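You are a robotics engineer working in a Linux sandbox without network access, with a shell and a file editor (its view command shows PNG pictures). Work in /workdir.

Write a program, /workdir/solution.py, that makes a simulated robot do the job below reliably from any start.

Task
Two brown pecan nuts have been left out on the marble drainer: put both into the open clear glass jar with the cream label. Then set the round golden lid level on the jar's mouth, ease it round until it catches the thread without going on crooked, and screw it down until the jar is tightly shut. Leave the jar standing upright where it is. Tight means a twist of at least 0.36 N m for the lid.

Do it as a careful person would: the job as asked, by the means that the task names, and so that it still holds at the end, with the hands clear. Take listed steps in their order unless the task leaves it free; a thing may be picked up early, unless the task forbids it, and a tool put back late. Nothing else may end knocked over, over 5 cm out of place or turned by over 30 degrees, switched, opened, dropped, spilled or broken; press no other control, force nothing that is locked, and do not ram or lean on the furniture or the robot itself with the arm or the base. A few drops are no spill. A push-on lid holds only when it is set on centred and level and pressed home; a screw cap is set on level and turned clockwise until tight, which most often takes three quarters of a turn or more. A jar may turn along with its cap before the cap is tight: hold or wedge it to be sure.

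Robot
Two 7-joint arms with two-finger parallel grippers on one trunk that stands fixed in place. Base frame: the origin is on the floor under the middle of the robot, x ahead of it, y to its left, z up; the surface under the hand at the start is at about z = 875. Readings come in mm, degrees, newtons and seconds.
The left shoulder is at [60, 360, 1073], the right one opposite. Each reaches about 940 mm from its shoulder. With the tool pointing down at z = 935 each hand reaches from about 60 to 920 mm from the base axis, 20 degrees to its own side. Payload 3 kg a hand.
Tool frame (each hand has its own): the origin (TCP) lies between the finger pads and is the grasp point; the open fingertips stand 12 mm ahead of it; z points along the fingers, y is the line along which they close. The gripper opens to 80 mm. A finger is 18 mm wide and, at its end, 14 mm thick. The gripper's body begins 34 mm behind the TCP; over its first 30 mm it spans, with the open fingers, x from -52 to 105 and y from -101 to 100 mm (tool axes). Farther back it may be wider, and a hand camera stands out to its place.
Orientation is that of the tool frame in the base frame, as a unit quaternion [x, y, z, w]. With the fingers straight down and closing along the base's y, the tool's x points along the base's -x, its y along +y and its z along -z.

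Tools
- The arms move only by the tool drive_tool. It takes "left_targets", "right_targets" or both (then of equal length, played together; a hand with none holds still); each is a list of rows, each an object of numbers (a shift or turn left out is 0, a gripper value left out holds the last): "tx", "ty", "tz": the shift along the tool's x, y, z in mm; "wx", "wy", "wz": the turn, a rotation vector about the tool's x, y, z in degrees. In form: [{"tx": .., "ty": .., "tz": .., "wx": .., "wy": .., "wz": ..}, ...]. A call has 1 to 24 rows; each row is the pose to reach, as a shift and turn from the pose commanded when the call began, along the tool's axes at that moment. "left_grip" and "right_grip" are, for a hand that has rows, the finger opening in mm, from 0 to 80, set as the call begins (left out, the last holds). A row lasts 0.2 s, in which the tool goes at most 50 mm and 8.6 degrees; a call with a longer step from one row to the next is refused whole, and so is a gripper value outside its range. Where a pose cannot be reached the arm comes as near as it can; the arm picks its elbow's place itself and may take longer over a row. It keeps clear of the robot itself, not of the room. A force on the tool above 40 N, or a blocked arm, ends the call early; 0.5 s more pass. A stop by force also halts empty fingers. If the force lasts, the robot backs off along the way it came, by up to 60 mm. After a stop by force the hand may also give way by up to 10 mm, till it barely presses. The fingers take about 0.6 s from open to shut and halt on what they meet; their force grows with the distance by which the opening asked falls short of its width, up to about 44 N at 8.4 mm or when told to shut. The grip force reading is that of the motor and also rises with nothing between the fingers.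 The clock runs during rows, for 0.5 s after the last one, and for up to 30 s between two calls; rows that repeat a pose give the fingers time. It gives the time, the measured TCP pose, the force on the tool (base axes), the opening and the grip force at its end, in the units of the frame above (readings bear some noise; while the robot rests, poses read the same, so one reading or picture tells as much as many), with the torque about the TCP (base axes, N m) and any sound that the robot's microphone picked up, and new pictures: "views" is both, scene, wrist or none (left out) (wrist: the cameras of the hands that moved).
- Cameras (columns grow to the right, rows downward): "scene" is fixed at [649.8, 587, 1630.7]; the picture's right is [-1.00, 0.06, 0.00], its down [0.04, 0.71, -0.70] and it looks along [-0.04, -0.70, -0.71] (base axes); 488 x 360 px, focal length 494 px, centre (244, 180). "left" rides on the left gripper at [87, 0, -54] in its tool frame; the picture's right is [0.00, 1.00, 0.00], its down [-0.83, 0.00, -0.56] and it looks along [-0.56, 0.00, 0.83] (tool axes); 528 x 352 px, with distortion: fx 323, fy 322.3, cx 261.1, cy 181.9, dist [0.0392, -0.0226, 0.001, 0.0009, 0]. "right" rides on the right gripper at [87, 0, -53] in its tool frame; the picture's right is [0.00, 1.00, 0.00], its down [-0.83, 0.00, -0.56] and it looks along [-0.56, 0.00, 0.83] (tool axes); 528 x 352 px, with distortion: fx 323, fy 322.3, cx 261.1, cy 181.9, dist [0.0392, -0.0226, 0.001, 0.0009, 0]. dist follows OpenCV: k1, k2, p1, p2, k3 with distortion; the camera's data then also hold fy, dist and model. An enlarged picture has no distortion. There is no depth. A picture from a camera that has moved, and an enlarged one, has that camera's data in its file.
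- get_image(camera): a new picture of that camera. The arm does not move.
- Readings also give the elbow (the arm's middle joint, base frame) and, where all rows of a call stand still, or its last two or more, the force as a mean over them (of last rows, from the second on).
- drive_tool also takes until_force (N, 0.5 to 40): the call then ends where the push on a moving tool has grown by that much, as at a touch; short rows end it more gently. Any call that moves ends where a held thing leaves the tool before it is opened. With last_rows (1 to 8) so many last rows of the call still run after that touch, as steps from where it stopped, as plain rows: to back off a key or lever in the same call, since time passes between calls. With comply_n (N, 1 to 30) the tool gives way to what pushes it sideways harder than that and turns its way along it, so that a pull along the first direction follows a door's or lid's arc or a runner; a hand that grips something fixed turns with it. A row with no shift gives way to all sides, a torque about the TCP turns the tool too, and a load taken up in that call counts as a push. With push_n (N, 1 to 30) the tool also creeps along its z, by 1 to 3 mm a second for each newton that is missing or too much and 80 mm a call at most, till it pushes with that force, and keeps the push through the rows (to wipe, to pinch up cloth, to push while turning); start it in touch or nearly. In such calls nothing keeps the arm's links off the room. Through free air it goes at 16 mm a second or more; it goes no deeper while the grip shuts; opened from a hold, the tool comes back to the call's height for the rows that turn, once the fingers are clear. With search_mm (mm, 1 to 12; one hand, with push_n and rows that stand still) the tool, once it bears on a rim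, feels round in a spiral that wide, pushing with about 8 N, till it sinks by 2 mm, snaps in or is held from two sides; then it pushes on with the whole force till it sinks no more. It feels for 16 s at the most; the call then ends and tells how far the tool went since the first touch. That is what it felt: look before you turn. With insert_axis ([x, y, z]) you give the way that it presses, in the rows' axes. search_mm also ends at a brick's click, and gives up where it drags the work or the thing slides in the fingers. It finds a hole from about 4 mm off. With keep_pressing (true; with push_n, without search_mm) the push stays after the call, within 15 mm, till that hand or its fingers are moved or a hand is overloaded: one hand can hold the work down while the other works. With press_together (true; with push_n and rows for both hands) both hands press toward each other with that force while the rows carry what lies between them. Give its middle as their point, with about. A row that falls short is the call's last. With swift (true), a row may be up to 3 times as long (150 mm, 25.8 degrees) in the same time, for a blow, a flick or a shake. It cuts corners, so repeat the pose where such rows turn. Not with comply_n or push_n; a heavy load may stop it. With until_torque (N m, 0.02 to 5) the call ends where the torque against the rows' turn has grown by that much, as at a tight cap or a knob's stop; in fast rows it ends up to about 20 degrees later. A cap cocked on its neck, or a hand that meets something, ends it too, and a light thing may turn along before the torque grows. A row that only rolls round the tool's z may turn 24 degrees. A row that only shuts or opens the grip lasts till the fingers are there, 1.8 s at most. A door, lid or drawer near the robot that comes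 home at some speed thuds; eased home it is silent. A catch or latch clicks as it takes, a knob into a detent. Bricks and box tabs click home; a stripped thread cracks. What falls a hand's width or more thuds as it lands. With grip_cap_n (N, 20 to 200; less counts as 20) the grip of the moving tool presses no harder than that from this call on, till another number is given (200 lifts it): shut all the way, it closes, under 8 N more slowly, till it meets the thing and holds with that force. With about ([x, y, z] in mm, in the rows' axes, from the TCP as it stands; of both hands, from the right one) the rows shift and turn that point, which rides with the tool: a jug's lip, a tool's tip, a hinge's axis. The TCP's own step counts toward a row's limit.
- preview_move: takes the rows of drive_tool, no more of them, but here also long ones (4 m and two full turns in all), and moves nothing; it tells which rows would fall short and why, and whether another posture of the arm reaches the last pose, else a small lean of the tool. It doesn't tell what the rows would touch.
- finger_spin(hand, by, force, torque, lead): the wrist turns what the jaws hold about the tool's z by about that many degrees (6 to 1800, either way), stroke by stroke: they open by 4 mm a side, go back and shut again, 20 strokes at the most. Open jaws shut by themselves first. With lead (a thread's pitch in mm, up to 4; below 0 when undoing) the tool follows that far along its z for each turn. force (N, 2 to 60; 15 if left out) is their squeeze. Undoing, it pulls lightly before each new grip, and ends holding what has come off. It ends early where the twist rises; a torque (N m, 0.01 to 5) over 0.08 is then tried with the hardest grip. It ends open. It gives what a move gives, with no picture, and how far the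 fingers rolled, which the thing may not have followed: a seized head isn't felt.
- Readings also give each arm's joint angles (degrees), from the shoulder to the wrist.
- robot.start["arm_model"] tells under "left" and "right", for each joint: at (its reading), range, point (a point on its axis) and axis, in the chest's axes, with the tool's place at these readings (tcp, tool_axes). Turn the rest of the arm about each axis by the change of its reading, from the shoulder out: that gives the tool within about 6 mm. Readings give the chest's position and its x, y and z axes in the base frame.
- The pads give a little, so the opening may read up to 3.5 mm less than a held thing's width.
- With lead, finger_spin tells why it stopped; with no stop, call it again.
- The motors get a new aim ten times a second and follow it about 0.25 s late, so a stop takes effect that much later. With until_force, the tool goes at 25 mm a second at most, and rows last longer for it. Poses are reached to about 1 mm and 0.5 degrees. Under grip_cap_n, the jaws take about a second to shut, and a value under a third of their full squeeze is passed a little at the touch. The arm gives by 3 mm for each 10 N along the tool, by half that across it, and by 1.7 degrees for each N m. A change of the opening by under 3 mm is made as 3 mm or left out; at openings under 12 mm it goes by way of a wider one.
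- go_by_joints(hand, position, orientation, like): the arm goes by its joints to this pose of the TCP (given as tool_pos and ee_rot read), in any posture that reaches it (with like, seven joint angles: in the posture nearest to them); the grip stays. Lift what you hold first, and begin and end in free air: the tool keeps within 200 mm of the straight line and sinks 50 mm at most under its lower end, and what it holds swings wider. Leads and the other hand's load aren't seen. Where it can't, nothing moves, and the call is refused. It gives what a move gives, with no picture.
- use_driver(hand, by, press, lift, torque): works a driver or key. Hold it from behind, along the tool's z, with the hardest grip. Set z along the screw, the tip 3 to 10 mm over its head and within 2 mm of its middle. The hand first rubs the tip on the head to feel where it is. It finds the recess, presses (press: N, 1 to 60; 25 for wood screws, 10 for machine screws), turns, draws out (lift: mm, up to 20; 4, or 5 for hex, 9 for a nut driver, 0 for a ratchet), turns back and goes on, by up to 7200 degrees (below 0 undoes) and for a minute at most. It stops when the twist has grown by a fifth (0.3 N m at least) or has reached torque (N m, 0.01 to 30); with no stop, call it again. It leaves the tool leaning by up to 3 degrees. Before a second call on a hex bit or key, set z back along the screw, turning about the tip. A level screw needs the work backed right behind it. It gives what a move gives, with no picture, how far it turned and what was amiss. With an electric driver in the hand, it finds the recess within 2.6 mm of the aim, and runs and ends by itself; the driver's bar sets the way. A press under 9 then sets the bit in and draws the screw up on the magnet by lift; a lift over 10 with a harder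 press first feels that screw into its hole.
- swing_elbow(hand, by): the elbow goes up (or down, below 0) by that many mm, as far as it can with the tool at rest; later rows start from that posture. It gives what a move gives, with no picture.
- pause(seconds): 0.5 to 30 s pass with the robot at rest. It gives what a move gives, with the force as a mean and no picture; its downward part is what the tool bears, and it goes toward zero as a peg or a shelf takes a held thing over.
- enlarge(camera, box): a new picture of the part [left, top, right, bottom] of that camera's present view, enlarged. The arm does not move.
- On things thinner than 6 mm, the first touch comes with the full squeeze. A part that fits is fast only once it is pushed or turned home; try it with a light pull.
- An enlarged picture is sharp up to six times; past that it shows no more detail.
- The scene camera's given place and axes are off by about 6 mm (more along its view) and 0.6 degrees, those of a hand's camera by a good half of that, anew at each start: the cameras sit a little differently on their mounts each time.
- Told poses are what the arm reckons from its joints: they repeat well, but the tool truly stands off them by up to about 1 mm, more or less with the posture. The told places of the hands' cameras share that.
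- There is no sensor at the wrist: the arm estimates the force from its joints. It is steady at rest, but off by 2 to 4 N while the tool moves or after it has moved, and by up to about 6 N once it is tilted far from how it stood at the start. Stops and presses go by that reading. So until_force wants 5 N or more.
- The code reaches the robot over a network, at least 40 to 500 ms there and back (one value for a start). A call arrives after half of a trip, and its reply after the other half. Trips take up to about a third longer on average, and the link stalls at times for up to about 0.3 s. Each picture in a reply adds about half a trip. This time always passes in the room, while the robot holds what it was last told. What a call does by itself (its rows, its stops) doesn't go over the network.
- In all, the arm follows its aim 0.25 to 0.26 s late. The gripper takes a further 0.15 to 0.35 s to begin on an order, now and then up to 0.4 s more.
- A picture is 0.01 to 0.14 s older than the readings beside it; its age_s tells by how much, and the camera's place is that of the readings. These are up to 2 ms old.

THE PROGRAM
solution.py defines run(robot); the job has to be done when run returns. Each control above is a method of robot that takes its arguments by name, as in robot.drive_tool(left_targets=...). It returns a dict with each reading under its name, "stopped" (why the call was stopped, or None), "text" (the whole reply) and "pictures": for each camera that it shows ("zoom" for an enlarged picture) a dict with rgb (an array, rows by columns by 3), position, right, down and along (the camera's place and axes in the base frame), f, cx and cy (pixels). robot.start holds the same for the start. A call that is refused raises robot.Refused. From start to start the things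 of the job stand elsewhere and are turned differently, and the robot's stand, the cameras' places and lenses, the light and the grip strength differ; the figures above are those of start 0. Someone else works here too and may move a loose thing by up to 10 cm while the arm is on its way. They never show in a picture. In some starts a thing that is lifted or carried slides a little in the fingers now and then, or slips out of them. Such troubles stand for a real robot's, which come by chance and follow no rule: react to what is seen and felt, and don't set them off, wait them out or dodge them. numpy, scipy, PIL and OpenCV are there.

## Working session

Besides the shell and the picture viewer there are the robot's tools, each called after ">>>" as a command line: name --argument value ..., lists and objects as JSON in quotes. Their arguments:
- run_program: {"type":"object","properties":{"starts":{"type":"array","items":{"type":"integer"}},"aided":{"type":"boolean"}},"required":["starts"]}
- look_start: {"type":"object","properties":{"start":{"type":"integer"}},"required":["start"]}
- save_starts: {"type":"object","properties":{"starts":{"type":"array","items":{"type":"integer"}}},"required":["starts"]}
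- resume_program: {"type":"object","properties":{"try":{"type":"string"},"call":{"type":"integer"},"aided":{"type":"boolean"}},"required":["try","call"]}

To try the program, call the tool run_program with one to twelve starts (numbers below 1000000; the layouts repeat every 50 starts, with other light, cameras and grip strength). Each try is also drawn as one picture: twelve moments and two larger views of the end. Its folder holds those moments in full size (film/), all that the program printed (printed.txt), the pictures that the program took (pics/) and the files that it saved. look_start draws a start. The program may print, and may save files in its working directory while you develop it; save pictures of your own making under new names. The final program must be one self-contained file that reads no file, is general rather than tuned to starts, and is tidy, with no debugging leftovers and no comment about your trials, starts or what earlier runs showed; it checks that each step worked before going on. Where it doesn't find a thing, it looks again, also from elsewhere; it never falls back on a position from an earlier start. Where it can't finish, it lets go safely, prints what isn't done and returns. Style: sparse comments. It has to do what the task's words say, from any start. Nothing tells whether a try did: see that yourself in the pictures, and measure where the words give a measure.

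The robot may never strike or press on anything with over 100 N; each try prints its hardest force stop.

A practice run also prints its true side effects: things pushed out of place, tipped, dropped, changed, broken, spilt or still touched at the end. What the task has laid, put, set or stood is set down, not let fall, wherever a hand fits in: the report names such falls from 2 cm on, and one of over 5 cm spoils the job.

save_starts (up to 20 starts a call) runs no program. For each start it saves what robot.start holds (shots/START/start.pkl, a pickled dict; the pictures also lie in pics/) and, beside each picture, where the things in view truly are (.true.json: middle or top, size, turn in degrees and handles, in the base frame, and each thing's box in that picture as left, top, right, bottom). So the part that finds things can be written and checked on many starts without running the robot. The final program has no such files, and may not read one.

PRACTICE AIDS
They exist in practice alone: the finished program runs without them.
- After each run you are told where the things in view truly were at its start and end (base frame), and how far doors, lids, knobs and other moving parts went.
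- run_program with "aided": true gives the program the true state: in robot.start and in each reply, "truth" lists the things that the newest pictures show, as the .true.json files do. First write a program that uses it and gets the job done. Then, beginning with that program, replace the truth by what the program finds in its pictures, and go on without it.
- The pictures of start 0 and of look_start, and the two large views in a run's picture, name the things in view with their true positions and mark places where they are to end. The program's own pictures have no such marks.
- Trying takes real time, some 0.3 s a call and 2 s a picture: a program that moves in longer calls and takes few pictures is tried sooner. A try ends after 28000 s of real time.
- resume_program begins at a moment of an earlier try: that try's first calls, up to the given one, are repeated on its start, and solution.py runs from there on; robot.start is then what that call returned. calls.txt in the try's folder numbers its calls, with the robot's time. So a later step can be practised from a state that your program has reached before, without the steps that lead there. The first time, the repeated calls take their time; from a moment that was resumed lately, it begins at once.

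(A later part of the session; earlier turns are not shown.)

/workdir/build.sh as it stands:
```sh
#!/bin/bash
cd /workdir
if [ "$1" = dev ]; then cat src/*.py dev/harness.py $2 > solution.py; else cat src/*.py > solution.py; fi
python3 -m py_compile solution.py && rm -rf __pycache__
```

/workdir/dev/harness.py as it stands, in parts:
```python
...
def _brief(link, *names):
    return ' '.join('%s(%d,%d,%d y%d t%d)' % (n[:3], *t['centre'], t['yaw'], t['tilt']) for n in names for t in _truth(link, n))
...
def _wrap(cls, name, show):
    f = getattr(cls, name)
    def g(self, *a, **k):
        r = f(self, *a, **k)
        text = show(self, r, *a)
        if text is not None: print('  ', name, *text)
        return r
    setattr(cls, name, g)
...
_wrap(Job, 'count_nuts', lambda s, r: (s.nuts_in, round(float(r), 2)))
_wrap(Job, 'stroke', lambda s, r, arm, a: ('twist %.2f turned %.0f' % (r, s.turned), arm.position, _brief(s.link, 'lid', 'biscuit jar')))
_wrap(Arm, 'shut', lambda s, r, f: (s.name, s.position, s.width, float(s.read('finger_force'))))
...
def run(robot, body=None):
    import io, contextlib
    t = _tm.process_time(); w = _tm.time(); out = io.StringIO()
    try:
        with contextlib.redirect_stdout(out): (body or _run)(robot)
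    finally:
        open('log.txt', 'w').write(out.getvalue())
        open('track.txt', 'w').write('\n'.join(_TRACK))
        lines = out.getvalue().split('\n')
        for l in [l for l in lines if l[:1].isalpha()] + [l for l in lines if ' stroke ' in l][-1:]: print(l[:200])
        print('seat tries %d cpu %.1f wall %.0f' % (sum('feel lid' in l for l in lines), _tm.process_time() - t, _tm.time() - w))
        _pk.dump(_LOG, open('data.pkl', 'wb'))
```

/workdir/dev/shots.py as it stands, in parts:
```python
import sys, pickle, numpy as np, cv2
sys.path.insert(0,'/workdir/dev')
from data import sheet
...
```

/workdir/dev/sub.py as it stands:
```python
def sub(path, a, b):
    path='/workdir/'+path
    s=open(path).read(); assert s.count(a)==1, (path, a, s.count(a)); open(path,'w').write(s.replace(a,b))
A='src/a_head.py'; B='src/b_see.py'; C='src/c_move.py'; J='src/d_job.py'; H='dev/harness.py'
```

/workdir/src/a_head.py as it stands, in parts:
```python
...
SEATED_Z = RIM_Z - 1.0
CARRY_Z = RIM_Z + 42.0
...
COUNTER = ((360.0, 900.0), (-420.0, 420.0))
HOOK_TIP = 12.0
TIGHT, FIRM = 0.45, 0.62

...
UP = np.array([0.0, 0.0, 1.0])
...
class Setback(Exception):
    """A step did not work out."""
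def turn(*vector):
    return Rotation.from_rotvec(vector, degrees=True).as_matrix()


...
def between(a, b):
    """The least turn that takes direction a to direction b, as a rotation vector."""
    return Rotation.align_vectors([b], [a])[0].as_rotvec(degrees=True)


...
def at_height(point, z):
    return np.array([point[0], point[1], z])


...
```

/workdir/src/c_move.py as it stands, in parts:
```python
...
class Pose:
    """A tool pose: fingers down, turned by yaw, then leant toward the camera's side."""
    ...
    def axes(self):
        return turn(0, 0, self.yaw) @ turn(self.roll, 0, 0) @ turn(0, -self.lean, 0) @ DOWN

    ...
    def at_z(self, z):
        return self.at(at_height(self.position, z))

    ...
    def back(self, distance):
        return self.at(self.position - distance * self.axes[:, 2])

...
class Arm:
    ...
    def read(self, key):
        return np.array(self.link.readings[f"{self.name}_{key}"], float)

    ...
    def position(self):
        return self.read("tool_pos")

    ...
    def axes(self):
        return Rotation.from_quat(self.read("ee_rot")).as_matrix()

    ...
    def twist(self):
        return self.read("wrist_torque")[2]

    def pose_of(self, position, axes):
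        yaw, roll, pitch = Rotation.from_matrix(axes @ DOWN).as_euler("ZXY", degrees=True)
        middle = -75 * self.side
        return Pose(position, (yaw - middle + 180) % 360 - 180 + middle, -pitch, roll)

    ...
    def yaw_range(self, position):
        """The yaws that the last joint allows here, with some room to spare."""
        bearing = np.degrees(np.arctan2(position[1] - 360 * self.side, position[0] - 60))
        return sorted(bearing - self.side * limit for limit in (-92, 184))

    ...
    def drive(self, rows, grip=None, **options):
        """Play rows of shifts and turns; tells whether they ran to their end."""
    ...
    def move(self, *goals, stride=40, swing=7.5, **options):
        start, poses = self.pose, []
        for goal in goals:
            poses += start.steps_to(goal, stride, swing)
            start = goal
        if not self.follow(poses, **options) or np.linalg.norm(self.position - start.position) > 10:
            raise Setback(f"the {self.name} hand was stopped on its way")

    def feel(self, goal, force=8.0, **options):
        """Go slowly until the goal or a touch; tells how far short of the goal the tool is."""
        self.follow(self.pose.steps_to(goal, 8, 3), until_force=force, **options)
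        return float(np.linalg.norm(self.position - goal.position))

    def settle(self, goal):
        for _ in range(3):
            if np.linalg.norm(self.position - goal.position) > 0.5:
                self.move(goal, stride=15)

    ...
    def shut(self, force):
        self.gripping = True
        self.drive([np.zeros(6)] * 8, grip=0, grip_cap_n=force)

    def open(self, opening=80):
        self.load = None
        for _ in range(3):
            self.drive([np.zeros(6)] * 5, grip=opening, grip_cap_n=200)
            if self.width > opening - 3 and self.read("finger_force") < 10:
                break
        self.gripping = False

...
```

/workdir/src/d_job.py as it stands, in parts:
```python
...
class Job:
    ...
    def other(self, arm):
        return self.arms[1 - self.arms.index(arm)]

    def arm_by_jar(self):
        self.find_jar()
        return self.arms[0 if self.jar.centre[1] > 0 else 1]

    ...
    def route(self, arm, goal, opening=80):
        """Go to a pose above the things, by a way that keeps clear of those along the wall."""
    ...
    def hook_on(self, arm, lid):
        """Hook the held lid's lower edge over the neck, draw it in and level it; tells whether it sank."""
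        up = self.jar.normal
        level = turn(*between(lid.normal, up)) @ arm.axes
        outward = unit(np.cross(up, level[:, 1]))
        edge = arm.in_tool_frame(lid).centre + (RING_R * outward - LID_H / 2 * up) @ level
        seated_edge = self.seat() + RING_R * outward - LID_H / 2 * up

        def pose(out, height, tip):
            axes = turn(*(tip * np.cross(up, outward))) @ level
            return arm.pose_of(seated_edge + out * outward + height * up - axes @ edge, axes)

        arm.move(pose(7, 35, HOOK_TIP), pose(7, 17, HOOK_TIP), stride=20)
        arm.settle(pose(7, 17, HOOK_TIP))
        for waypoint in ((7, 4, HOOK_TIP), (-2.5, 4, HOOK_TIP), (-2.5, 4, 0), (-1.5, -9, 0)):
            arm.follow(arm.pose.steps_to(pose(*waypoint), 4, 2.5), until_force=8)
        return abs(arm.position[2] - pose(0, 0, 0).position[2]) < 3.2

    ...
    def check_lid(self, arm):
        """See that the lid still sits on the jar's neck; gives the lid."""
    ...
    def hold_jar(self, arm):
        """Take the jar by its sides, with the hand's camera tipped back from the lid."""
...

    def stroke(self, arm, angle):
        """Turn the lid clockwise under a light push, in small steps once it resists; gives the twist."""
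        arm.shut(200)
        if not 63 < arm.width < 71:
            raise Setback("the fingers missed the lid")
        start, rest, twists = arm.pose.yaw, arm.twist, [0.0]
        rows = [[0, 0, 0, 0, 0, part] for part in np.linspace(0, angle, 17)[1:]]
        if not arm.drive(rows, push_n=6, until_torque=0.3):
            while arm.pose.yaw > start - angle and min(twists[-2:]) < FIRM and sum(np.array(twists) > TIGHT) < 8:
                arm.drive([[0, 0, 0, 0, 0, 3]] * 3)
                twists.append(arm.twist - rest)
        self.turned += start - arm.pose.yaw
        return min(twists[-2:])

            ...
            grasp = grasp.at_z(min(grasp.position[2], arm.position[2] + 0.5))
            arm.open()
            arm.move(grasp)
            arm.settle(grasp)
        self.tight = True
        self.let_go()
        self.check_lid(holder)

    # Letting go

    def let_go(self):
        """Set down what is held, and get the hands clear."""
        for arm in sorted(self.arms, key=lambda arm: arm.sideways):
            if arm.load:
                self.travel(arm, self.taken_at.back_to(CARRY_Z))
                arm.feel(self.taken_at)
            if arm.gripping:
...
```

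```bash
cd /workdir && sed -n 80,150p runs/023_start19/track.txt | cut -c1-130; sed -n 36,100p runs/023_start19/log.txt | cut -c1-220
```

```text
#80 t=None get_i r [ 479.  -42. 1025.] w80.0 bis(478,-42,930 y59 t2) lid(480,-42,983 y-88 t2) pec(491,-45,890 y-12 t89) pec(462,-2
#81 t=140.8 drive r [ 336. -421. 1191.] w80.0 bis(478,-42,930 y59 t2) pec(491,-45,890 y-12 t89) pec(462,-28,899 y105 t105)
#82 t=141.9 drive r [ 330. -440. 1200.] w80.0 bis(478,-42,930 y59 t2) pec(491,-45,890 y-12 t89) pec(462,-28,899 y105 t105)
#83 t=145.5 go_by l [ 389.   39. 1170.] w80.0 bis(478,-42,930 y59 t2) lid(480,-42,983 y-88 t2) pec(491,-45,890 y-12 t89) pec(462,-
#84 t=147.2 drive l [ 389.  -41. 1060.] w80.0 bis(478,-42,930 y59 t2) lid(480,-42,983 y-88 t2) pec(491,-45,890 y-12 t89) pec(462,-
#85 t=None get_i l [ 389.  -41. 1060.] w80.0 bis(478,-42,930 y59 t2) lid(480,-42,983 y-88 t2) pec(491,-45,890 y-12 t89) pec(462,-2
#86 t=148.5 drive l [ 389.  -41. 1060.] w80.0 bis(478,-42,930 y59 t2) lid(480,-42,983 y-88 t2) pec(491,-45,890 y-12 t89) pec(462,-
#87 t=149.6 drive l [ 389.  -42. 1060.] w80.0 bis(478,-42,930 y59 t2) lid(480,-42,983 y-88 t2) pec(491,-45,890 y-12 t89) pec(462,-
#88 t=150.7 drive l [ 390.  -43. 1059.] w80.0 bis(478,-42,930 y59 t2) lid(480,-42,983 y-88 t2) pec(491,-45,890 y-12 t89) pec(462,-
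#89 t=155.8 drive l [390. -41. 955.] w80.0 bis(478,-42,930 y59 t2) lid(480,-42,983 y-88 t2) pec(491,-45,890 y-12 t89) pec(462,-28,
#90 t=None get_i l [390. -41. 955.] w80.0 bis(478,-42,930 y59 t2) lid(480,-42,983 y-88 t2) pec(491,-45,890 y-12 t89) pec(462,-28,8
#91 t=157.1 drive l [390. -42. 955.] w80.0 bis(478,-42,930 y59 t2) lid(480,-42,983 y-88 t2) pec(491,-45,890 y-12 t89) pec(462,-28,
#92 t=160.0 drive l [441. -42. 955.] w80.0 bis(478,-42,930 y59 t2) lid(480,-42,983 y-88 t2) pec(491,-45,890 y-12 t89) pec(462,-28,
#93 t=None get_i l [441. -42. 955.] w80.0 bis(478,-42,930 y59 t2) lid(480,-42,983 y-88 t2) pec(491,-45,890 y-12 t89) pec(462,-28,8
#94 t=162.4 drive l [473. -41. 955.] w80.0 bis(479,-41,930 y61 t2) lid(481,-41,983 y-86 t2) pec(493,-45,890 y-9 t89) pec(464,-27,8
#95 t=165.1 drive l [473. -41. 955.] w79.6 bis(479,-41,930 y61 t2) lid(481,-41,983 y-86 t2) pec(493,-45,890 y-9 t89) pec(464,-26,8
#96 t=169.9 drive r [ 457. -108. 1117.] w80.0 bis(479,-41,930 y61 t2) lid(481,-41,983 y-86 t2) pec(493,-45,890 y-9 t89) pec(465,-2
#97 t=171.5 drive r [ 481.  -42. 1099.] w80.0 bis(479,-41,930 y61 t2) lid(481,-41,983 y-86 t2) pec(493,-44,890 y-9 t89) pec(465,-2
#98 t=173.2 drive r [ 480.  -42. 1036.] w80.0 bis(479,-41,930 y61 t2) lid(481,-41,983 y-86 t2) pec(493,-45,890 y-9 t89) pec(465,-2
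#99 t=None get_i r [ 480.  -42. 1036.] w80.0 bis(479,-41,930 y61 t2) lid(481,-41,983 y-86 t2) pec(493,-44,890 y-9 t89) pec(465,-26
#100 t=175.4 drive r [ 482.  -41. 1013.] w80.0 bis(479,-41,930 y61 t2) lid(481,-41,983 y-86 t2) pec(493,-45,890 y-9 t89) pec(465,-
#101 t=176.4 drive r [ 481.  -41. 1013.] w80.0 bis(479,-41,930 y61 t2) lid(481,-41,983 y-86 t2) pec(493,-45,890 y-9 t89) pec(465,-
#102 t=178.3 drive r [480. -40. 988.] w80.0 bis(479,-41,930 y61 t2) lid(481,-41,983 y-86 t2) pec(493,-45,890 y-9 t89) pec(465,-26,
#103 t=181.0 drive r [480. -41. 988.] w67.1 bis(479,-41,930 y61 t2) lid(481,-40,983 y-86 t2) pec(493,-44,890 y-9 t89) pec(465,-26,
#104 t=184.9 drive r [481. -40. 987.] w67.1 bis(479,-41,930 y61 t2) lid(481,-40,982 y-158 t2) pec(493,-44,890 y-9 t89) pec(465,-26
#105 t=187.4 drive r [481. -40. 987.] w80.0 bis(479,-41,930 y61 t2) lid(481,-41,982 y-158 t2) pec(493,-45,890 y-9 t89) pec(465,-26
#106 t=190.2 drive r [480. -40. 985.] w80.0 bis(479,-41,930 y61 t2) lid(481,-41,982 y-158 t2) pec(493,-45,890 y-9 t89) pec(465,-26
#107 t=191.3 drive r [481. -41. 988.] w80.0 bis(479,-41,930 y61 t2) lid(481,-41,982 y-158 t2) pec(493,-45,890 y-9 t89) pec(465,-26
#108 t=192.4 drive r [480. -40. 987.] w80.0 bis(479,-41,930 y61 t2) lid(481,-41,982 y-158 t2) pec(493,-45,890 y-9 t89) pec(465,-26
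#109 t=193.5 drive r [481. -40. 988.] w80.0 bis(479,-41,930 y61 t2) lid(481,-41,982 y-158 t2) pec(493,-45,890 y-9 t89) pec(465,-26
#110 t=196.1 drive r [481. -40. 988.] w67.5 bis(479,-41,930 y61 t2) lid(481,-41,982 y-158 t2) pec(493,-45,890 y-8 t89) pec(465,-26
#111 t=200.1 drive r [481. -40. 987.] w67.5 bis(479,-41,930 y61 t2) lid(481,-40,981 y130 t2) pec(493,-44,890 y-9 t89) pec(465,-26,
#112 t=202.6 drive r [481. -41. 987.] w79.6 bis(479,-41,930 y61 t2) lid(481,-41,981 y130 t2) pec(493,-45,890 y-8 t89) pec(465,-27,
#113 t=205.5 drive r [480. -40. 983.] w79.6 bis(479,-41,930 y61 t2) lid(481,-41,981 y130 t2) pec(493,-45,890 y-8 t89) pec(465,-27,
#114 t=206.6 drive r [480. -40. 988.] w79.6 bis(479,-41,930 y61 t2) lid(481,-41,981 y130 t2) pec(493,-45,890 y-8 t89) pec(465,-27,
#115 t=207.7 drive r [481. -41. 988.] w79.6 bis(479,-41,930 y61 t2) lid(481,-41,981 y130 t2) pec(493,-45,890 y-8 t89) pec(465,-27,
#116 t=208.8 drive r [480. -40. 986.] w79.6 bis(479,-41,930 y61 t2) lid(481,-41,981 y130 t2) pec(493,-45,890 y-8 t89) pec(465,-27,
#117 t=211.4 drive r [480. -40. 987.] w67.5 bis(479,-41,930 y61 t2) lid(481,-40,981 y131 t2) pec(493,-44,890 y-8 t89) pec(464,-26,
#118 t=216.9 drive r [480. -40. 986.] w67.5 bis(479,-41,930 y61 t2) lid(481,-40,980 y59 t2) pec(493,-44,890 y-8 t89) pec(465,-26,8
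#119 t=219.4 drive r [480. -40. 986.] w80.0 bis(479,-41,930 y61 t2) lid(481,-41,980 y59 t2) pec(493,-45,890 y-8 t89) pec(465,-27,8
#120 t=222.3 drive r [480. -41. 983.] w80.0 bis(479,-41,930 y61 t2) lid(481,-41,980 y59 t2) pec(493,-45,890 y-8 t89) pec(465,-27,8
#121 t=223.4 drive r [480. -40. 986.] w80.0 bis(479,-41,930 y61 t2) lid(481,-41,980 y59 t2) pec(493,-45,890 y-8 t89) pec(465,-27,8
#122 t=226.1 drive r [481. -41. 986.] w66.7 bis(479,-41,930 y61 t2) lid(481,-41,980 y59 t2) pec(493,-45,890 y-7 t89) pec(465,-27,8
#123 t=229.6 drive r [482. -41. 986.] w66.7 bis(479,-41,930 y61 t2) lid(481,-41,980 y27 t2) pec(493,-45,890 y-7 t89) pec(465,-27,8
#124 t=230.9 drive r [481. -41. 986.] w66.7 bis(479,-41,930 y61 t2) lid(481,-41,980 y25 t2) pec(493,-45,890 y-8 t89) pec(465,-27,8
#125 t=232.2 drive r [481. -41. 986.] w66.7 bis(479,-41,930 y61 t2) lid(481,-41,980 y22 t2) pec(493,-45,890 y-8 t89) pec(465,-27,8
#126 t=233.4 drive r [481. -41. 986.] w66.7 bis(479,-41,930 y60 t2) lid(481,-41,980 y19 t2) pec(493,-45,890 y-8 t89) pec(465,-27,8
#127 t=234.7 drive r [481. -41. 986.] w66.7 bis(479,-41,930 y60 t2) lid(481,-41,980 y17 t2) pec(493,-45,890 y-8 t89) pec(465,-27,8
#128 t=236.0 drive r [482. -41. 986.] w66.3 bis(479,-41,930 y60 t2) lid(481,-41,980 y15 t2) pec(493,-45,890 y-8 t89) pec(465,-27,8
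#129 t=237.3 drive r [481. -41. 986.] w66.3 bis(479,-41,930 y60 t2) lid(480,-41,980 y12 t2) pec(493,-45,890 y-8 t89) pec(465,-27,8
#130 t=238.6 drive r [481. -41. 986.] w66.3 bis(479,-41,930 y60 t2) lid(480,-41,980 y10 t2) pec(493,-45,890 y-8 t89) pec(465,-27,8
#131 t=239.8 drive r [482. -41. 986.] w66.3 bis(479,-41,930 y60 t2) lid(481,-41,980 y7 t2) pec(493,-45,890 y-8 t89) pec(465,-27,89
#132 t=241.7 drive r [480. -40. 986.] w80.0 bis(480,-41,930 y61 t2) lid(481,-41,980 y8 t2) pec(493,-45,890 y-5 t89) pec(465,-27,89
#133 t=243.0 drive r [ 481.  -41. 1025.] w80.0 bis(480,-41,930 y61 t2) lid(481,-41,980 y8 t2) pec(493,-45,890 y-5 t89) pec(465,-28
#134 t=244.4 drive r [ 481.  -41. 1131.] w80.0 bis(480,-41,930 y61 t2) lid(481,-41,980 y8 t2) pec(493,-45,890 y-5 t89) pec(465,-28
#135 t=249.2 drive r [ 343. -403. 1192.] w80.0 bis(480,-41,930 y61 t2) lid(481,-41,980 y8 t2) pec(493,-45,890 y-5 t89) pec(465,-28
#136 t=250.5 drive r [ 330. -441. 1200.] w80.0 bis(479,-41,930 y61 t2) lid(481,-41,980 y8 t2) pec(493,-45,890 y-5 t89) pec(465,-28
#137 t=252.1 drive l [473. -41. 955.] w80.0 bis(479,-41,930 y61 t2) lid(481,-41,980 y8 t2) pec(493,-45,890 y-5 t89) pec(465,-28,89
#138 t=255.6 drive l [398. -41. 955.] w80.0 bis(479,-42,930 y60 t2) lid(481,-42,980 y7 t2) pec(493,-45,890 y-6 t90) pec(465,-28,89
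#139 t=257.1 drive l [ 398.  -40. 1060.] w80.0 bis(479,-42,930 y60 t2) lid(481,-42,980 y7 t2) pec(493,-45,890 y-6 t90) pec(465,-28
#140 t=None get_i l [ 398.  -40. 1060.] w80.0 bis(479,-42,930 y60 t2) lid(481,-42,980 y7 t2) pec(493,-45,890 y-6 t90) pec(465,-28,
   #77 t=132.5 drive_tool ['stopped in row 3 (right hand): the force on the tool changed by as much as was asked; the commanded pose now l']
   feel lid [ 0.7 -0.3 12.8] lid(479,-42,987 y-89 t7) bis(478,-42,930 y59 t2)
   #80 fit in check_lid cap[-0.2  0.7  0.5](0.78) moved [0.3 0.3 0.8] tilt [0.7 1.9]
   change_posture left [ 389.   39. 1170.] [  62.  -27.    3.  155. -108.   72.  -48.]
   #85 fit in check_lid cap[ 1.1 -0.1 -1. ](0.82) moved [ 1.3 -0.8 -0.6] tilt [0.5 2.1]
   #90 fit in check_lid cap[ 1.4 -0.1 -0.9](0.94) moved [ 0.3 -0.1 -0.5] tilt [0.1 1.8]
   #93 fit in check_lid cap[ 1.   0.1 -0.8](0.94) moved [-0.5  0.2 -0.4] tilt [0.3 2. ]
   shut left [472.8 -41.1 955. ] 79.6 27.3
   #99 fit in check_lid cap[-0.5  0.7 -0.9](0.92) moved [-0.5  1.6 -0.6] tilt [0.5 1.7]
   shut right [480.5 -40.6 987.7] 67.1 26.5
   drive y144 F [-2.  -2.3  7.3] Tz 0.10 other -0.04 lid(481,-40,982 y-158 t2) bis(479,-41,930 y61 t2)
   stroke twist 0.00 turned 71 [480.9 -40.2 986.9] lid(481,-40,982 y-158 t2) bis(479,-41,930 y61 t2)
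   shut right [480.9 -40.5 987.9] 67.5 27.1
   drive y144 F [-1.2 -2.5  5.3] Tz 0.28 other -0.36 lid(481,-40,981 y130 t2) bis(479,-41,930 y61 t2)
   stroke twist 0.00 turned 143 [481.  -40.5 987.1] lid(481,-40,981 y130 t2) bis(479,-41,930 y61 t2)
   shut right [480.3 -40.5 986.9] 67.5 27.4
   drive y144 F [ 0.7 -4.1  6. ] Tz 0.07 other -0.36 lid(481,-40,980 y59 t2) bis(479,-41,930 y61 t2)
   stroke twist 0.00 turned 215 [480.5 -39.6 985.9] lid(481,-40,980 y59 t2) bis(479,-41,930 y61 t2)
   shut right [481.4 -40.6 986.4] 66.7 26.5
   #123 t=229.6 drive_tool ['stopped in row 9 (right hand): the torque grew by the amount asked; the commanded pose is now the measured one']
   drive y184 F [ 0.3 -1.6 -1.8] Tz -0.18 other -0.05 lid(481,-41,980 y27 t2) bis(479,-41,930 y61 t2)
   drive y182 F [ 1.  -1.3 -1.4] Tz 0.39 other -0.50 lid(481,-41,980 y25 t2) bis(479,-41,930 y61 t2)
   drive y179 F [ 0.9 -1.5 -1.5] Tz 0.44 other -0.55 lid(481,-41,980 y22 t2) bis(479,-41,930 y61 t2)
   drive y176 F [ 0.2 -0.8 -0.6] Tz 0.44 other -0.57 lid(481,-41,980 y19 t2) bis(479,-41,930 y60 t2)
   drive y173 F [ 2.5 -0.5 -0.9] Tz 0.48 other -0.63 lid(481,-41,980 y17 t2) bis(479,-41,930 y60 t2)
   drive y170 F [ 1.9 -3.5 -0.7] Tz 0.53 other -0.65 lid(481,-41,980 y15 t2) bis(479,-41,930 y60 t2)
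   drive y167 F [ 3.9 -1.8 -1.4] Tz 0.60 other -0.85 lid(480,-41,980 y12 t2) bis(479,-41,930 y60 t2)
   drive y164 F [ 3.5 -1.7  0.3] Tz 0.86 other -0.96 lid(480,-41,980 y10 t2) bis(479,-41,930 y60 t2)
   drive y161 F [ 1.3 -2.  -0.5] Tz 0.88 other -0.91 lid(481,-41,980 y7 t2) bis(479,-41,930 y60 t2)
   stroke twist 0.82 turned 270 [481.5 -40.9 985.7] lid(481,-41,980 y7 t2) bis(479,-41,930 y60 t2)
   #140 fit in check_lid cap[-0.6  0.4  0.9](0.68) moved [ 0.  -1.3 -1.7] tilt [0.5 2. ]
Both nuts are in the jar and its lid is tight.
```

```bash
cd /workdir && cat > dev/e18.py <<'EOF'

_main = run
def body(robot):
    job = Job(robot)
    L, arm = job.arms
    def say(tag): print('T', tag, arm.position, 'y%.0f l%.0f r%.0f' % (arm.pose.yaw, arm.pose.lean, arm.pose.roll), 'F', arm.read('force'), 'T', np.round(arm.read('wrist_torque'), 2).tolist(), 'o %.2f' % L.twist, _brief(job.link, 'lid', 'biscuit jar'))
    home = arm.pose
    def trial(theta, lift):
        say('start %s' % theta)
        # tilt about tool x
        arm.drive([[0, 0, -lift, 0, 0, -3], [0, 0, -lift, theta, 0, -3], [0, 0, -lift, theta, 0, -3]]); say('tilted')
        axis = arm.axes.T @ -UP
        for k in range(5):
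            rows = [np.r_[0, 0, 0, axis * a] for a in (4, 8, 12)]
            ok = arm.drive(rows, push_n=5, until_torque=0.35); say('turn %d %s' % (k, ok))
        for k in range(6):
            rows = [np.r_[0, 0, 0, -axis * a] for a in (4, 8, 12)]
            ok = arm.drive(rows); say('back %d %s' % (k, ok))
        arm.move(arm.pose.at_z(arm.position[2] + 3), stride=2); say('lift')
        arm.move(home, stride=2); say('home')
    trial(4, 3)
    trial(7, 5)
def run(robot): _main(robot, body)
EOF
./build.sh dev dev/e18.py
```

```text
(no output)
```

>>> resume_program --try "023_start19" --call 103 --aided true

```text
start 19: the program ran to its end; ended at 218 s after 28 calls; force stops 0; side effects: biscuit jar is still touched; biscuit jar/cap is still touched; picture: runs/028_start19/film.png
truly, at the start (base frame, mm): pecan nut middle [513.0, -136.0, 887.0], turned 126.0 degrees; biscuit jar middle [478.0, -42.0, 930.0], turned 59.0 degrees; pecan nut middle [498.0, 103.0, 887.0], turned -16.0 degrees; sink tap middle [744.0, -512.0, 1176.0], turned to 0.0 degrees (shut 0.0, open 120.0); spare wall tap middle [789.0, 56.0, 1162.0], turned to 0.0 degrees (shut 0.0, open 120.0); dish sponge middle [798.0, 185.0, 913.0]; lid middle [650.0, -20.0, 882.0], turned -90.0 degrees; dish soap bottle middle [854.0, 71.0, 967.0], turned -80.0 degrees; sponge caddy middle [805.0, 175.0, 896.0], turned -86.0 degrees
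truly, at the end (base frame, mm): pecan nut middle [492.0, -49.0, 891.0], turned 2.0 degrees; biscuit jar middle [479.0, -42.0, 930.0], turned 61.0 degrees; pecan nut middle [469.0, -27.0, 891.0], turned 59.0 degrees; lid middle [481.0, -40.0, 983.0], turned -87.0 degrees; blue sink cloth middle [805.0, -66.0, 877.0], its own corners [[766.0, 69.0, 876.0], [746.0, -190.0, 876.0], [750.0, -191.0, 878.0], [776.0, 65.0, 881.0]], 51% lying open; spare wall tap middle [789.0, 56.0, 1162.0], turned to 0.0 degrees (shut 0.0, open 120.0); dish soap bottle middle [854.0, 71.0, 967.0], turned -80.0 degrees; dish sponge middle [798.0, 185.0, 913.0]; sponge caddy middle [805.0, 175.0, 896.0], turned -86.0 degrees
truly, parts that move: sink tap turns from 0 (shut) to 120 (open) degrees: 0 at the start, 0 to 0 on the way, 0 at the end; spare wall tap turns from 0 (shut) to 120 (open) degrees: 0 at the start, 0 to 0 on the way, 0 at the end; front right burner knob turns from 0 (shut) to 160 (open) degrees: 0 at the start, 0 to 0 on the way, 0 at the end; back right burner knob turns from 0 (shut) to 160 (open) degrees: 0 at the start, 0 to 0 on the way, 0 at the end; oven knob turns from 0 (shut) to 170 (open) degrees: 0 at the start, 0 to 0 on the way, 0 at the end; back left burner knob turns from 0 (shut) to 160 (open) degrees: 0 at the start, 0 to 0 on the way, 0 at the end
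1, 0.13] o -0.11 lid(481,-40,985 y-72 t5) bis(479,-42,930 y61 t2)
T lift [480.5 -40.4 990.2] y231 l1 r-6 F [ 2.6 -3.4 -0.5] T [0.1, 0.09, 0.14] o -0.14 lid(480,-40,985 y-72 t5) bis(479,-42,931 y61 t2)
T home [480.9 -40.1 988.5] y216 l1 r-2 F [ 2.4 -0.8 -1.3] T [0.1, 0.24, 0.19] o -0.22 lid(481,-40,983 y-87 t3) bis(479,-42,931 y61 t3)
T start 7 [480.9 -40.1 988.5] y216 l1 r-2 F [ 2.4 -0.8 -1.3] T [0.1, 0.24, 0.19] o -0.22 lid(481,-40,983 y-87 t3) bis(479,-42,931 y61 t3)
T tilted [481.3 -39.9 994.3] y218 l1 r-8 F [ 1.9 -2.9 -0.5] T [0.1, 0.1, 0.1] o -0.25 lid(481,-39,989 y-85 t7) bis(479,-41,931 y62 t4)
T turn 0 True [481.3 -40.2 991.1] y206 l1 r-8 F [ 3.4 -3.8  2.6] T [-0.17, 0.05, 0.26] o -0.22 lid(482,-40,986 y-96 t7) bis(478,-41,930 y61 t3)
T turn 1 True [480.9 -39.7 991.1] y194 l1 r-8 F [ 1.8 -5.1  3.5] T [-0.09, 0.13, 0.21] o -0.22 lid(481,-39,986 y-108 t7) bis(479,-41,930 y61 t3)
T turn 2 True [481.1 -39.9 991.2] y182 l1 r-8 F [ 2.4 -3.7  3. ] T [-0.09, 0.06, 0.16] o -0.27 lid(482,-39,986 y-120 t7) bis(479,-41,930 y61 t3)
T turn 3 True [480.7 -40.3 991.2] y171 l1 r-8 F [ 1.7 -4.8  6. ] T [-0.26, 0.02, 0.12] o -0.27 lid(481,-40,986 y-132 t7) bis(479,-41,930 y61 t3)
T turn 4 True [480.8 -39.5 991.4] y158 l1 r-8 F [ 0.5 -4.5  3.5] T [-0.15, 0.1, 0.12] o -0.24 lid(482,-39,986 y-145 t7) bis(479,-41,930 y61 t3)
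T back 0 True [480.  -40.1 991.1] y170 l1 r-8 F [-0.4 -4.   3.8] T [-0.08, 0.08, 0.1] o -0.06 lid(481,-40,986 y-133 t7) bis(479,-41,930 y62 t3)
T back 1 True [480.5 -40.1 990.9] y182 l1 r-8 F [ 3.2 -4.6  3. ] T [-0.08, 0.26, 0.11] o -0.08 lid(481,-39,986 y-121 t7) bis(479,-41,930 y62 t3)
T back 2 True [480.3 -39.8 990.6] y194 l1 r-8 F [ 1.9 -3.3  2.4] T [-0.11, 0.27, 0.17] o -0.23 lid(481,-39,986 y-109 t7) bis(479,-41,930 y62 t2)
T back 3 True [481.6 -39.7 990.7] y206 l1 r-8 F [ 1.2 -3.7  3.5] T [-0.15, -0.04, 0.09] o -0.16 lid(482,-39,985 y-97 t7) bis(479,-41,930 y62 t2)
T back 4 True [480.5 -39.8 990.4] y218 l1 r-8 F [ 0.9 -1.9  0.5] T [-0.14, 0.07, 0.17] o -0.22 lid(481,-39,985 y-85 t7) bis(479,-41,930 y62 t2)
T back 5 True [480.7 -40.  990.3] y230 l1 r-8 F [ 2.1 -5.2  2.6] T [-0.04, 0.13, 0.05] o -0.22 lid(481,-39,985 y-73 t7) bis(479,-41,930 y62 t3)
T lift [480.5 -40.1 991.1] y230 l1 r-8 F [ 3.7 -3.7 -0.8] T [-0.14, 0.1, 0.07] o -0.38 lid(480,-39,986 y-73 t7) bis(479,-41,931 y61 t3)
T home [480.5 -39.9 988.8] y216 l1 r-2 F [ 2.6 -1.7  1. ] T [0.02, 0.23, 0.2] o -0.39 lid(481,-40,983 y-87 t3) bis(479,-42,931 y61 t3)
seat tries 0 cpu 0.2 wall 157
```

```bash
cd /workdir && cat runs/028_start19/log.txt | cut -c1-260
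```

```text
T start 4 [480.7 -40.6 987.8] y216 l1 r-1 F [ 2.5 -2.6  0.7] T [0.01, -0.03, 0.34] o -0.10 lid(481,-40,983 y-86 t2) bis(479,-41,930 y61 t2)
T tilted [480.5 -40.1 991.2] y219 l1 r-6 F [-0.6 -1.7 -0.2] T [-0.1, 0.0, 0.09] o -0.19 lid(480,-40,986 y-83 t4) bis(478,-41,930 y62 t3)
T turn 0 True [481.  -40.4 990. ] y207 l1 r-6 F [ 1.3 -4.2  5. ] T [-0.16, 0.1, 0.17] o -0.15 lid(481,-40,985 y-95 t5) bis(479,-41,930 y61 t2)
T turn 1 True [480.9 -40.6 990.1] y195 l1 r-6 F [ 1.4 -4.1  6.2] T [0.04, 0.12, 0.08] o -0.18 lid(481,-40,985 y-107 t5) bis(479,-41,930 y61 t2)
T turn 2 True [480.8 -40.7 990.2] y182 l1 r-6 F [ 0.4 -3.1  2.6] T [-0.13, 0.19, 0.11] o -0.19 lid(481,-40,985 y-119 t5) bis(479,-41,930 y61 t2)
T turn 3 True [480.7 -40.6 990.4] y171 l1 r-6 F [-0.8 -4.7  5.9] T [-0.17, 0.15, 0.11] o -0.19 lid(481,-40,985 y-131 t5) bis(479,-41,930 y61 t2)
T turn 4 True [481.2 -40.3 990.4] y159 l1 r-6 F [ 1.8 -1.5  2.1] T [-0.13, -0.04, 0.12] o -0.12 lid(481,-40,985 y-143 t5) bis(479,-41,930 y61 t2)
T back 0 True [480.5 -40.2 990. ] y170 l1 r-6 F [ 1.2 -3.3  4.1] T [-0.03, 0.18, 0.12] o -0.08 lid(481,-40,985 y-132 t5) bis(480,-41,930 y61 t2)
T back 1 True [480.9 -40.5 990. ] y182 l1 r-6 F [-0.4 -3.6  3.1] T [-0.05, 0.18, 0.15] o -0.14 lid(481,-40,985 y-120 t5) bis(480,-41,930 y61 t2)
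T back 2 True [480.8 -40.5 989.8] y195 l1 r-5 F [ 1.2 -2.3  5.4] T [-0.19, 0.13, 0.2] o -0.17 lid(481,-40,985 y-108 t5) bis(480,-41,930 y61 t2)
T back 3 True [480.8 -40.5 989.7] y207 l1 r-5 F [ 1.  -3.1  4.8] T [0.04, 0.06, 0.09] o -0.12 lid(481,-40,985 y-96 t5) bis(479,-41,930 y61 t2)
T back 4 True [480.7 -40.5 989.5] y218 l1 r-5 F [ 0.6 -1.3  3.7] T [-0.39, 0.04, 0.14] o -0.15 lid(481,-40,985 y-84 t5) bis(479,-41,930 y61 t2)
T back 5 True [480.9 -40.2 989.5] y231 l1 r-5 F [ 1.3 -2.7  2.2] T [-0.01, 0.1, 0.13] o -0.11 lid(481,-40,985 y-72 t5) bis(479,-42,930 y61 t2)
T lift [480.5 -40.4 990.2] y231 l1 r-6 F [ 2.6 -3.4 -0.5] T [0.1, 0.09, 0.14] o -0.14 lid(480,-40,985 y-72 t5) bis(479,-42,931 y61 t2)
T home [480.9 -40.1 988.5] y216 l1 r-2 F [ 2.4 -0.8 -1.3] T [0.1, 0.24, 0.19] o -0.22 lid(481,-40,983 y-87 t3) bis(479,-42,931 y61 t3)
T start 7 [480.9 -40.1 988.5] y216 l1 r-2 F [ 2.4 -0.8 -1.3] T [0.1, 0.24, 0.19] o -0.22 lid(481,-40,983 y-87 t3) bis(479,-42,931 y61 t3)
T tilted [481.3 -39.9 994.3] y218 l1 r-8 F [ 1.9 -2.9 -0.5] T [0.1, 0.1, 0.1] o -0.25 lid(481,-39,989 y-85 t7) bis(479,-41,931 y62 t4)
T turn 0 True [481.3 -40.2 991.1] y206 l1 r-8 F [ 3.4 -3.8  2.6] T [-0.17, 0.05, 0.26] o -0.22 lid(482,-40,986 y-96 t7) bis(478,-41,930 y61 t3)
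T turn 1 True [480.9 -39.7 991.1] y194 l1 r-8 F [ 1.8 -5.1  3.5] T [-0.09, 0.13, 0.21] o -0.22 lid(481,-39,986 y-108 t7) bis(479,-41,930 y61 t3)
T turn 2 True [481.1 -39.9 991.2] y182 l1 r-8 F [ 2.4 -3.7  3. ] T [-0.09, 0.06, 0.16] o -0.27 lid(482,-39,986 y-120 t7) bis(479,-41,930 y61 t3)
T turn 3 True [480.7 -40.3 991.2] y171 l1 r-8 F [ 1.7 -4.8  6. ] T [-0.26, 0.02, 0.12] o -0.27 lid(481,-40,986 y-132 t7) bis(479,-41,930 y61 t3)
T turn 4 True [480.8 -39.5 991.4] y158 l1 r-8 F [ 0.5 -4.5  3.5] T [-0.15, 0.1, 0.12] o -0.24 lid(482,-39,986 y-145 t7) bis(479,-41,930 y61 t3)
T back 0 True [480.  -40.1 991.1] y170 l1 r-8 F [-0.4 -4.   3.8] T [-0.08, 0.08, 0.1] o -0.06 lid(481,-40,986 y-133 t7) bis(479,-41,930 y62 t3)
T back 1 True [480.5 -40.1 990.9] y182 l1 r-8 F [ 3.2 -4.6  3. ] T [-0.08, 0.26, 0.11] o -0.08 lid(481,-39,986 y-121 t7) bis(479,-41,930 y62 t3)
T back 2 True [480.3 -39.8 990.6] y194 l1 r-8 F [ 1.9 -3.3  2.4] T [-0.11, 0.27, 0.17] o -0.23 lid(481,-39,986 y-109 t7) bis(479,-41,930 y62 t2)
T back 3 True [481.6 -39.7 990.7] y206 l1 r-8 F [ 1.2 -3.7  3.5] T [-0.15, -0.04, 0.09] o -0.16 lid(482,-39,985 y-97 t7) bis(479,-41,930 y62 t2)
T back 4 True [480.5 -39.8 990.4] y218 l1 r-8 F [ 0.9 -1.9  0.5] T [-0.14, 0.07, 0.17] o -0.22 lid(481,-39,985 y-85 t7) bis(479,-41,930 y62 t2)
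T back 5 True [480.7 -40.  990.3] y230 l1 r-8 F [ 2.1 -5.2  2.6] T [-0.04, 0.13, 0.05] o -0.22 lid(481,-39,985 y-73 t7) bis(479,-41,930 y62 t3)
T lift [480.5 -40.1 991.1] y230 l1 r-8 F [ 3.7 -3.7 -0.8] T [-0.14, 0.1, 0.07] o -0.38 lid(480,-39,986 y-73 t7) bis(479,-41,931 y61 t3)
T home [480.5 -39.9 988.8] y216 l1 r-2 F [ 2.6 -1.7  1. ] T [0.02, 0.23, 0.2] o -0.39 lid(481,-40,983 y-87 t3) bis(479,-42,931 y61 t3)
```

```bash
cd /workdir && cat > /tmp/ed.py <<'EOF'
import sys; sys.path.insert(0,'/workdir/dev')
from sub import *
s=open('/workdir/'+J).read()
a=s.index('    def stroke(self, arm, angle):'); b=s.index('    # Letting go')
new='''    def stroke(self, arm, grasp, angle):
        """Grip the lid and turn it clockwise under a light push, in small steps once it resists; gives the twist."""
        if arm.gripping:
            arm.open()
        if abs(arm.pose.yaw - grasp.yaw) > 3:
            arm.move(grasp.at_z(arm.position[2] + 0.5))
        arm.settle(grasp.at_z(min(grasp.position[2], arm.position[2] + 1)), 1.0)
        arm.shut(200)
        if not 63 < arm.width < 71:
            raise Setback("the fingers missed the lid")
        start, rest, twists = arm.pose.yaw, arm.twist, [0.0]
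        rows = [[0, 0, 0, 0, 0, part] for part in np.linspace(0, angle, 17)[1:]]
        if angle < 0:
            arm.drive(rows, push_n=5)
        elif not arm.drive(rows, push_n=6, until_torque=0.3):
            while arm.pose.yaw > start - angle and min(twists[-2:]) < FIRM and sum(np.array(twists) > TIGHT) < 8:
                arm.drive([[0, 0, 0, 0, 0, 3]] * 3)
                twists.append(arm.twist - rest)
        self.turned = max(0.0, self.turned + start - arm.pose.yaw)
        return min(twists[-2:])

    def screw_lid_down(self):
        arm = self.arm_by_jar()
        if not self.lid_on:
            return
        holder = self.other(arm)
        self.hold_jar(holder)
        above = Pose(at_height(self.jar.centre, 1100), -180 * arm.side)
        low, high = np.clip([above.yaw - 36, above.yaw + 36], *arm.yaw_range(above.position))
        self.route(arm, above)
        arm.move(above.at_z(CARRY_Z + 10), stride=20)
        middle = self.check_lid(arm).centre
        first, last = (arm.pose_of(at_height(middle, SEATED_Z + 6),
                                   turn(*between(UP, self.jar.normal)) @ Pose(middle, yaw).axes) for yaw in (high, low))
        arm.settle(last.back(25))
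        if arm.feel(last) > 4:
            raise Setback("the fingers met the lid")
        # Turning backward first lets the lid settle level at the start of the thread.
        while self.turned < LEAST_TURN:
            self.stroke(arm, last, low - high)
            if not self.turned:
                break
        limit = self.turned + 600
        while self.stroke(arm, first, high - low) < TIGHT:
            if self.turned > limit:
                raise Setback("the lid turns without getting tight")
        if self.turned < LEAST_TURN:
            raise Setback("the lid binds early, as on a crossed thread")
        self.tight = True
        self.let_go()
        self.check_lid(holder)

'''
open('/workdir/'+J,'w').write(s[:a]+new+s[b:])
sub(A,"HOOK_TIP = 12.0\n","HOOK_TIP, LEAST_TURN = 12.0, 130.0\n")
sub(C,'''    def settle(self, goal):
        for _ in range(3):
            if np.linalg.norm(self.position - goal.position) > 0.5:''','''    def settle(self, goal, tolerance=0.6):
        for _ in range(3):
            if np.linalg.norm(self.position - goal.position) > tolerance:''')
sub(J,"        return abs(arm.position[2] - pose(0, 0, 0).position[2]) < 3.2","        return abs(arm.position[2] - pose(0, 0, 0).position[2]) < 5")
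sub(H,"_wrap(Job, 'stroke', lambda s, r, arm, a:","_wrap(Job, 'hook_on', lambda s, r, arm, lid: (r, arm.position, 'lean %.0f' % arm.pose.lean, _brief(s.link, 'lid', 'biscuit jar')))\n_wrap(Arm, 'follow', lambda s, r, poses: ('hook', r, (s.position - poses[-1].position) @ s.axes, s.read('force') @ s.axes, _brief(s.link, 'lid', 'biscuit jar')) if _sys._getframe(2).f_code.co_name == 'hook_on' else None)\n_wrap(Job, 'stroke', lambda s, r, arm, g, a:")
sub(H,"sum('feel lid' in l for l in lines)","sum(' hook_on ' in l for l in lines)")
EOF
python3 /tmp/ed.py; ./build.sh dev
```

```text
(no output)
```

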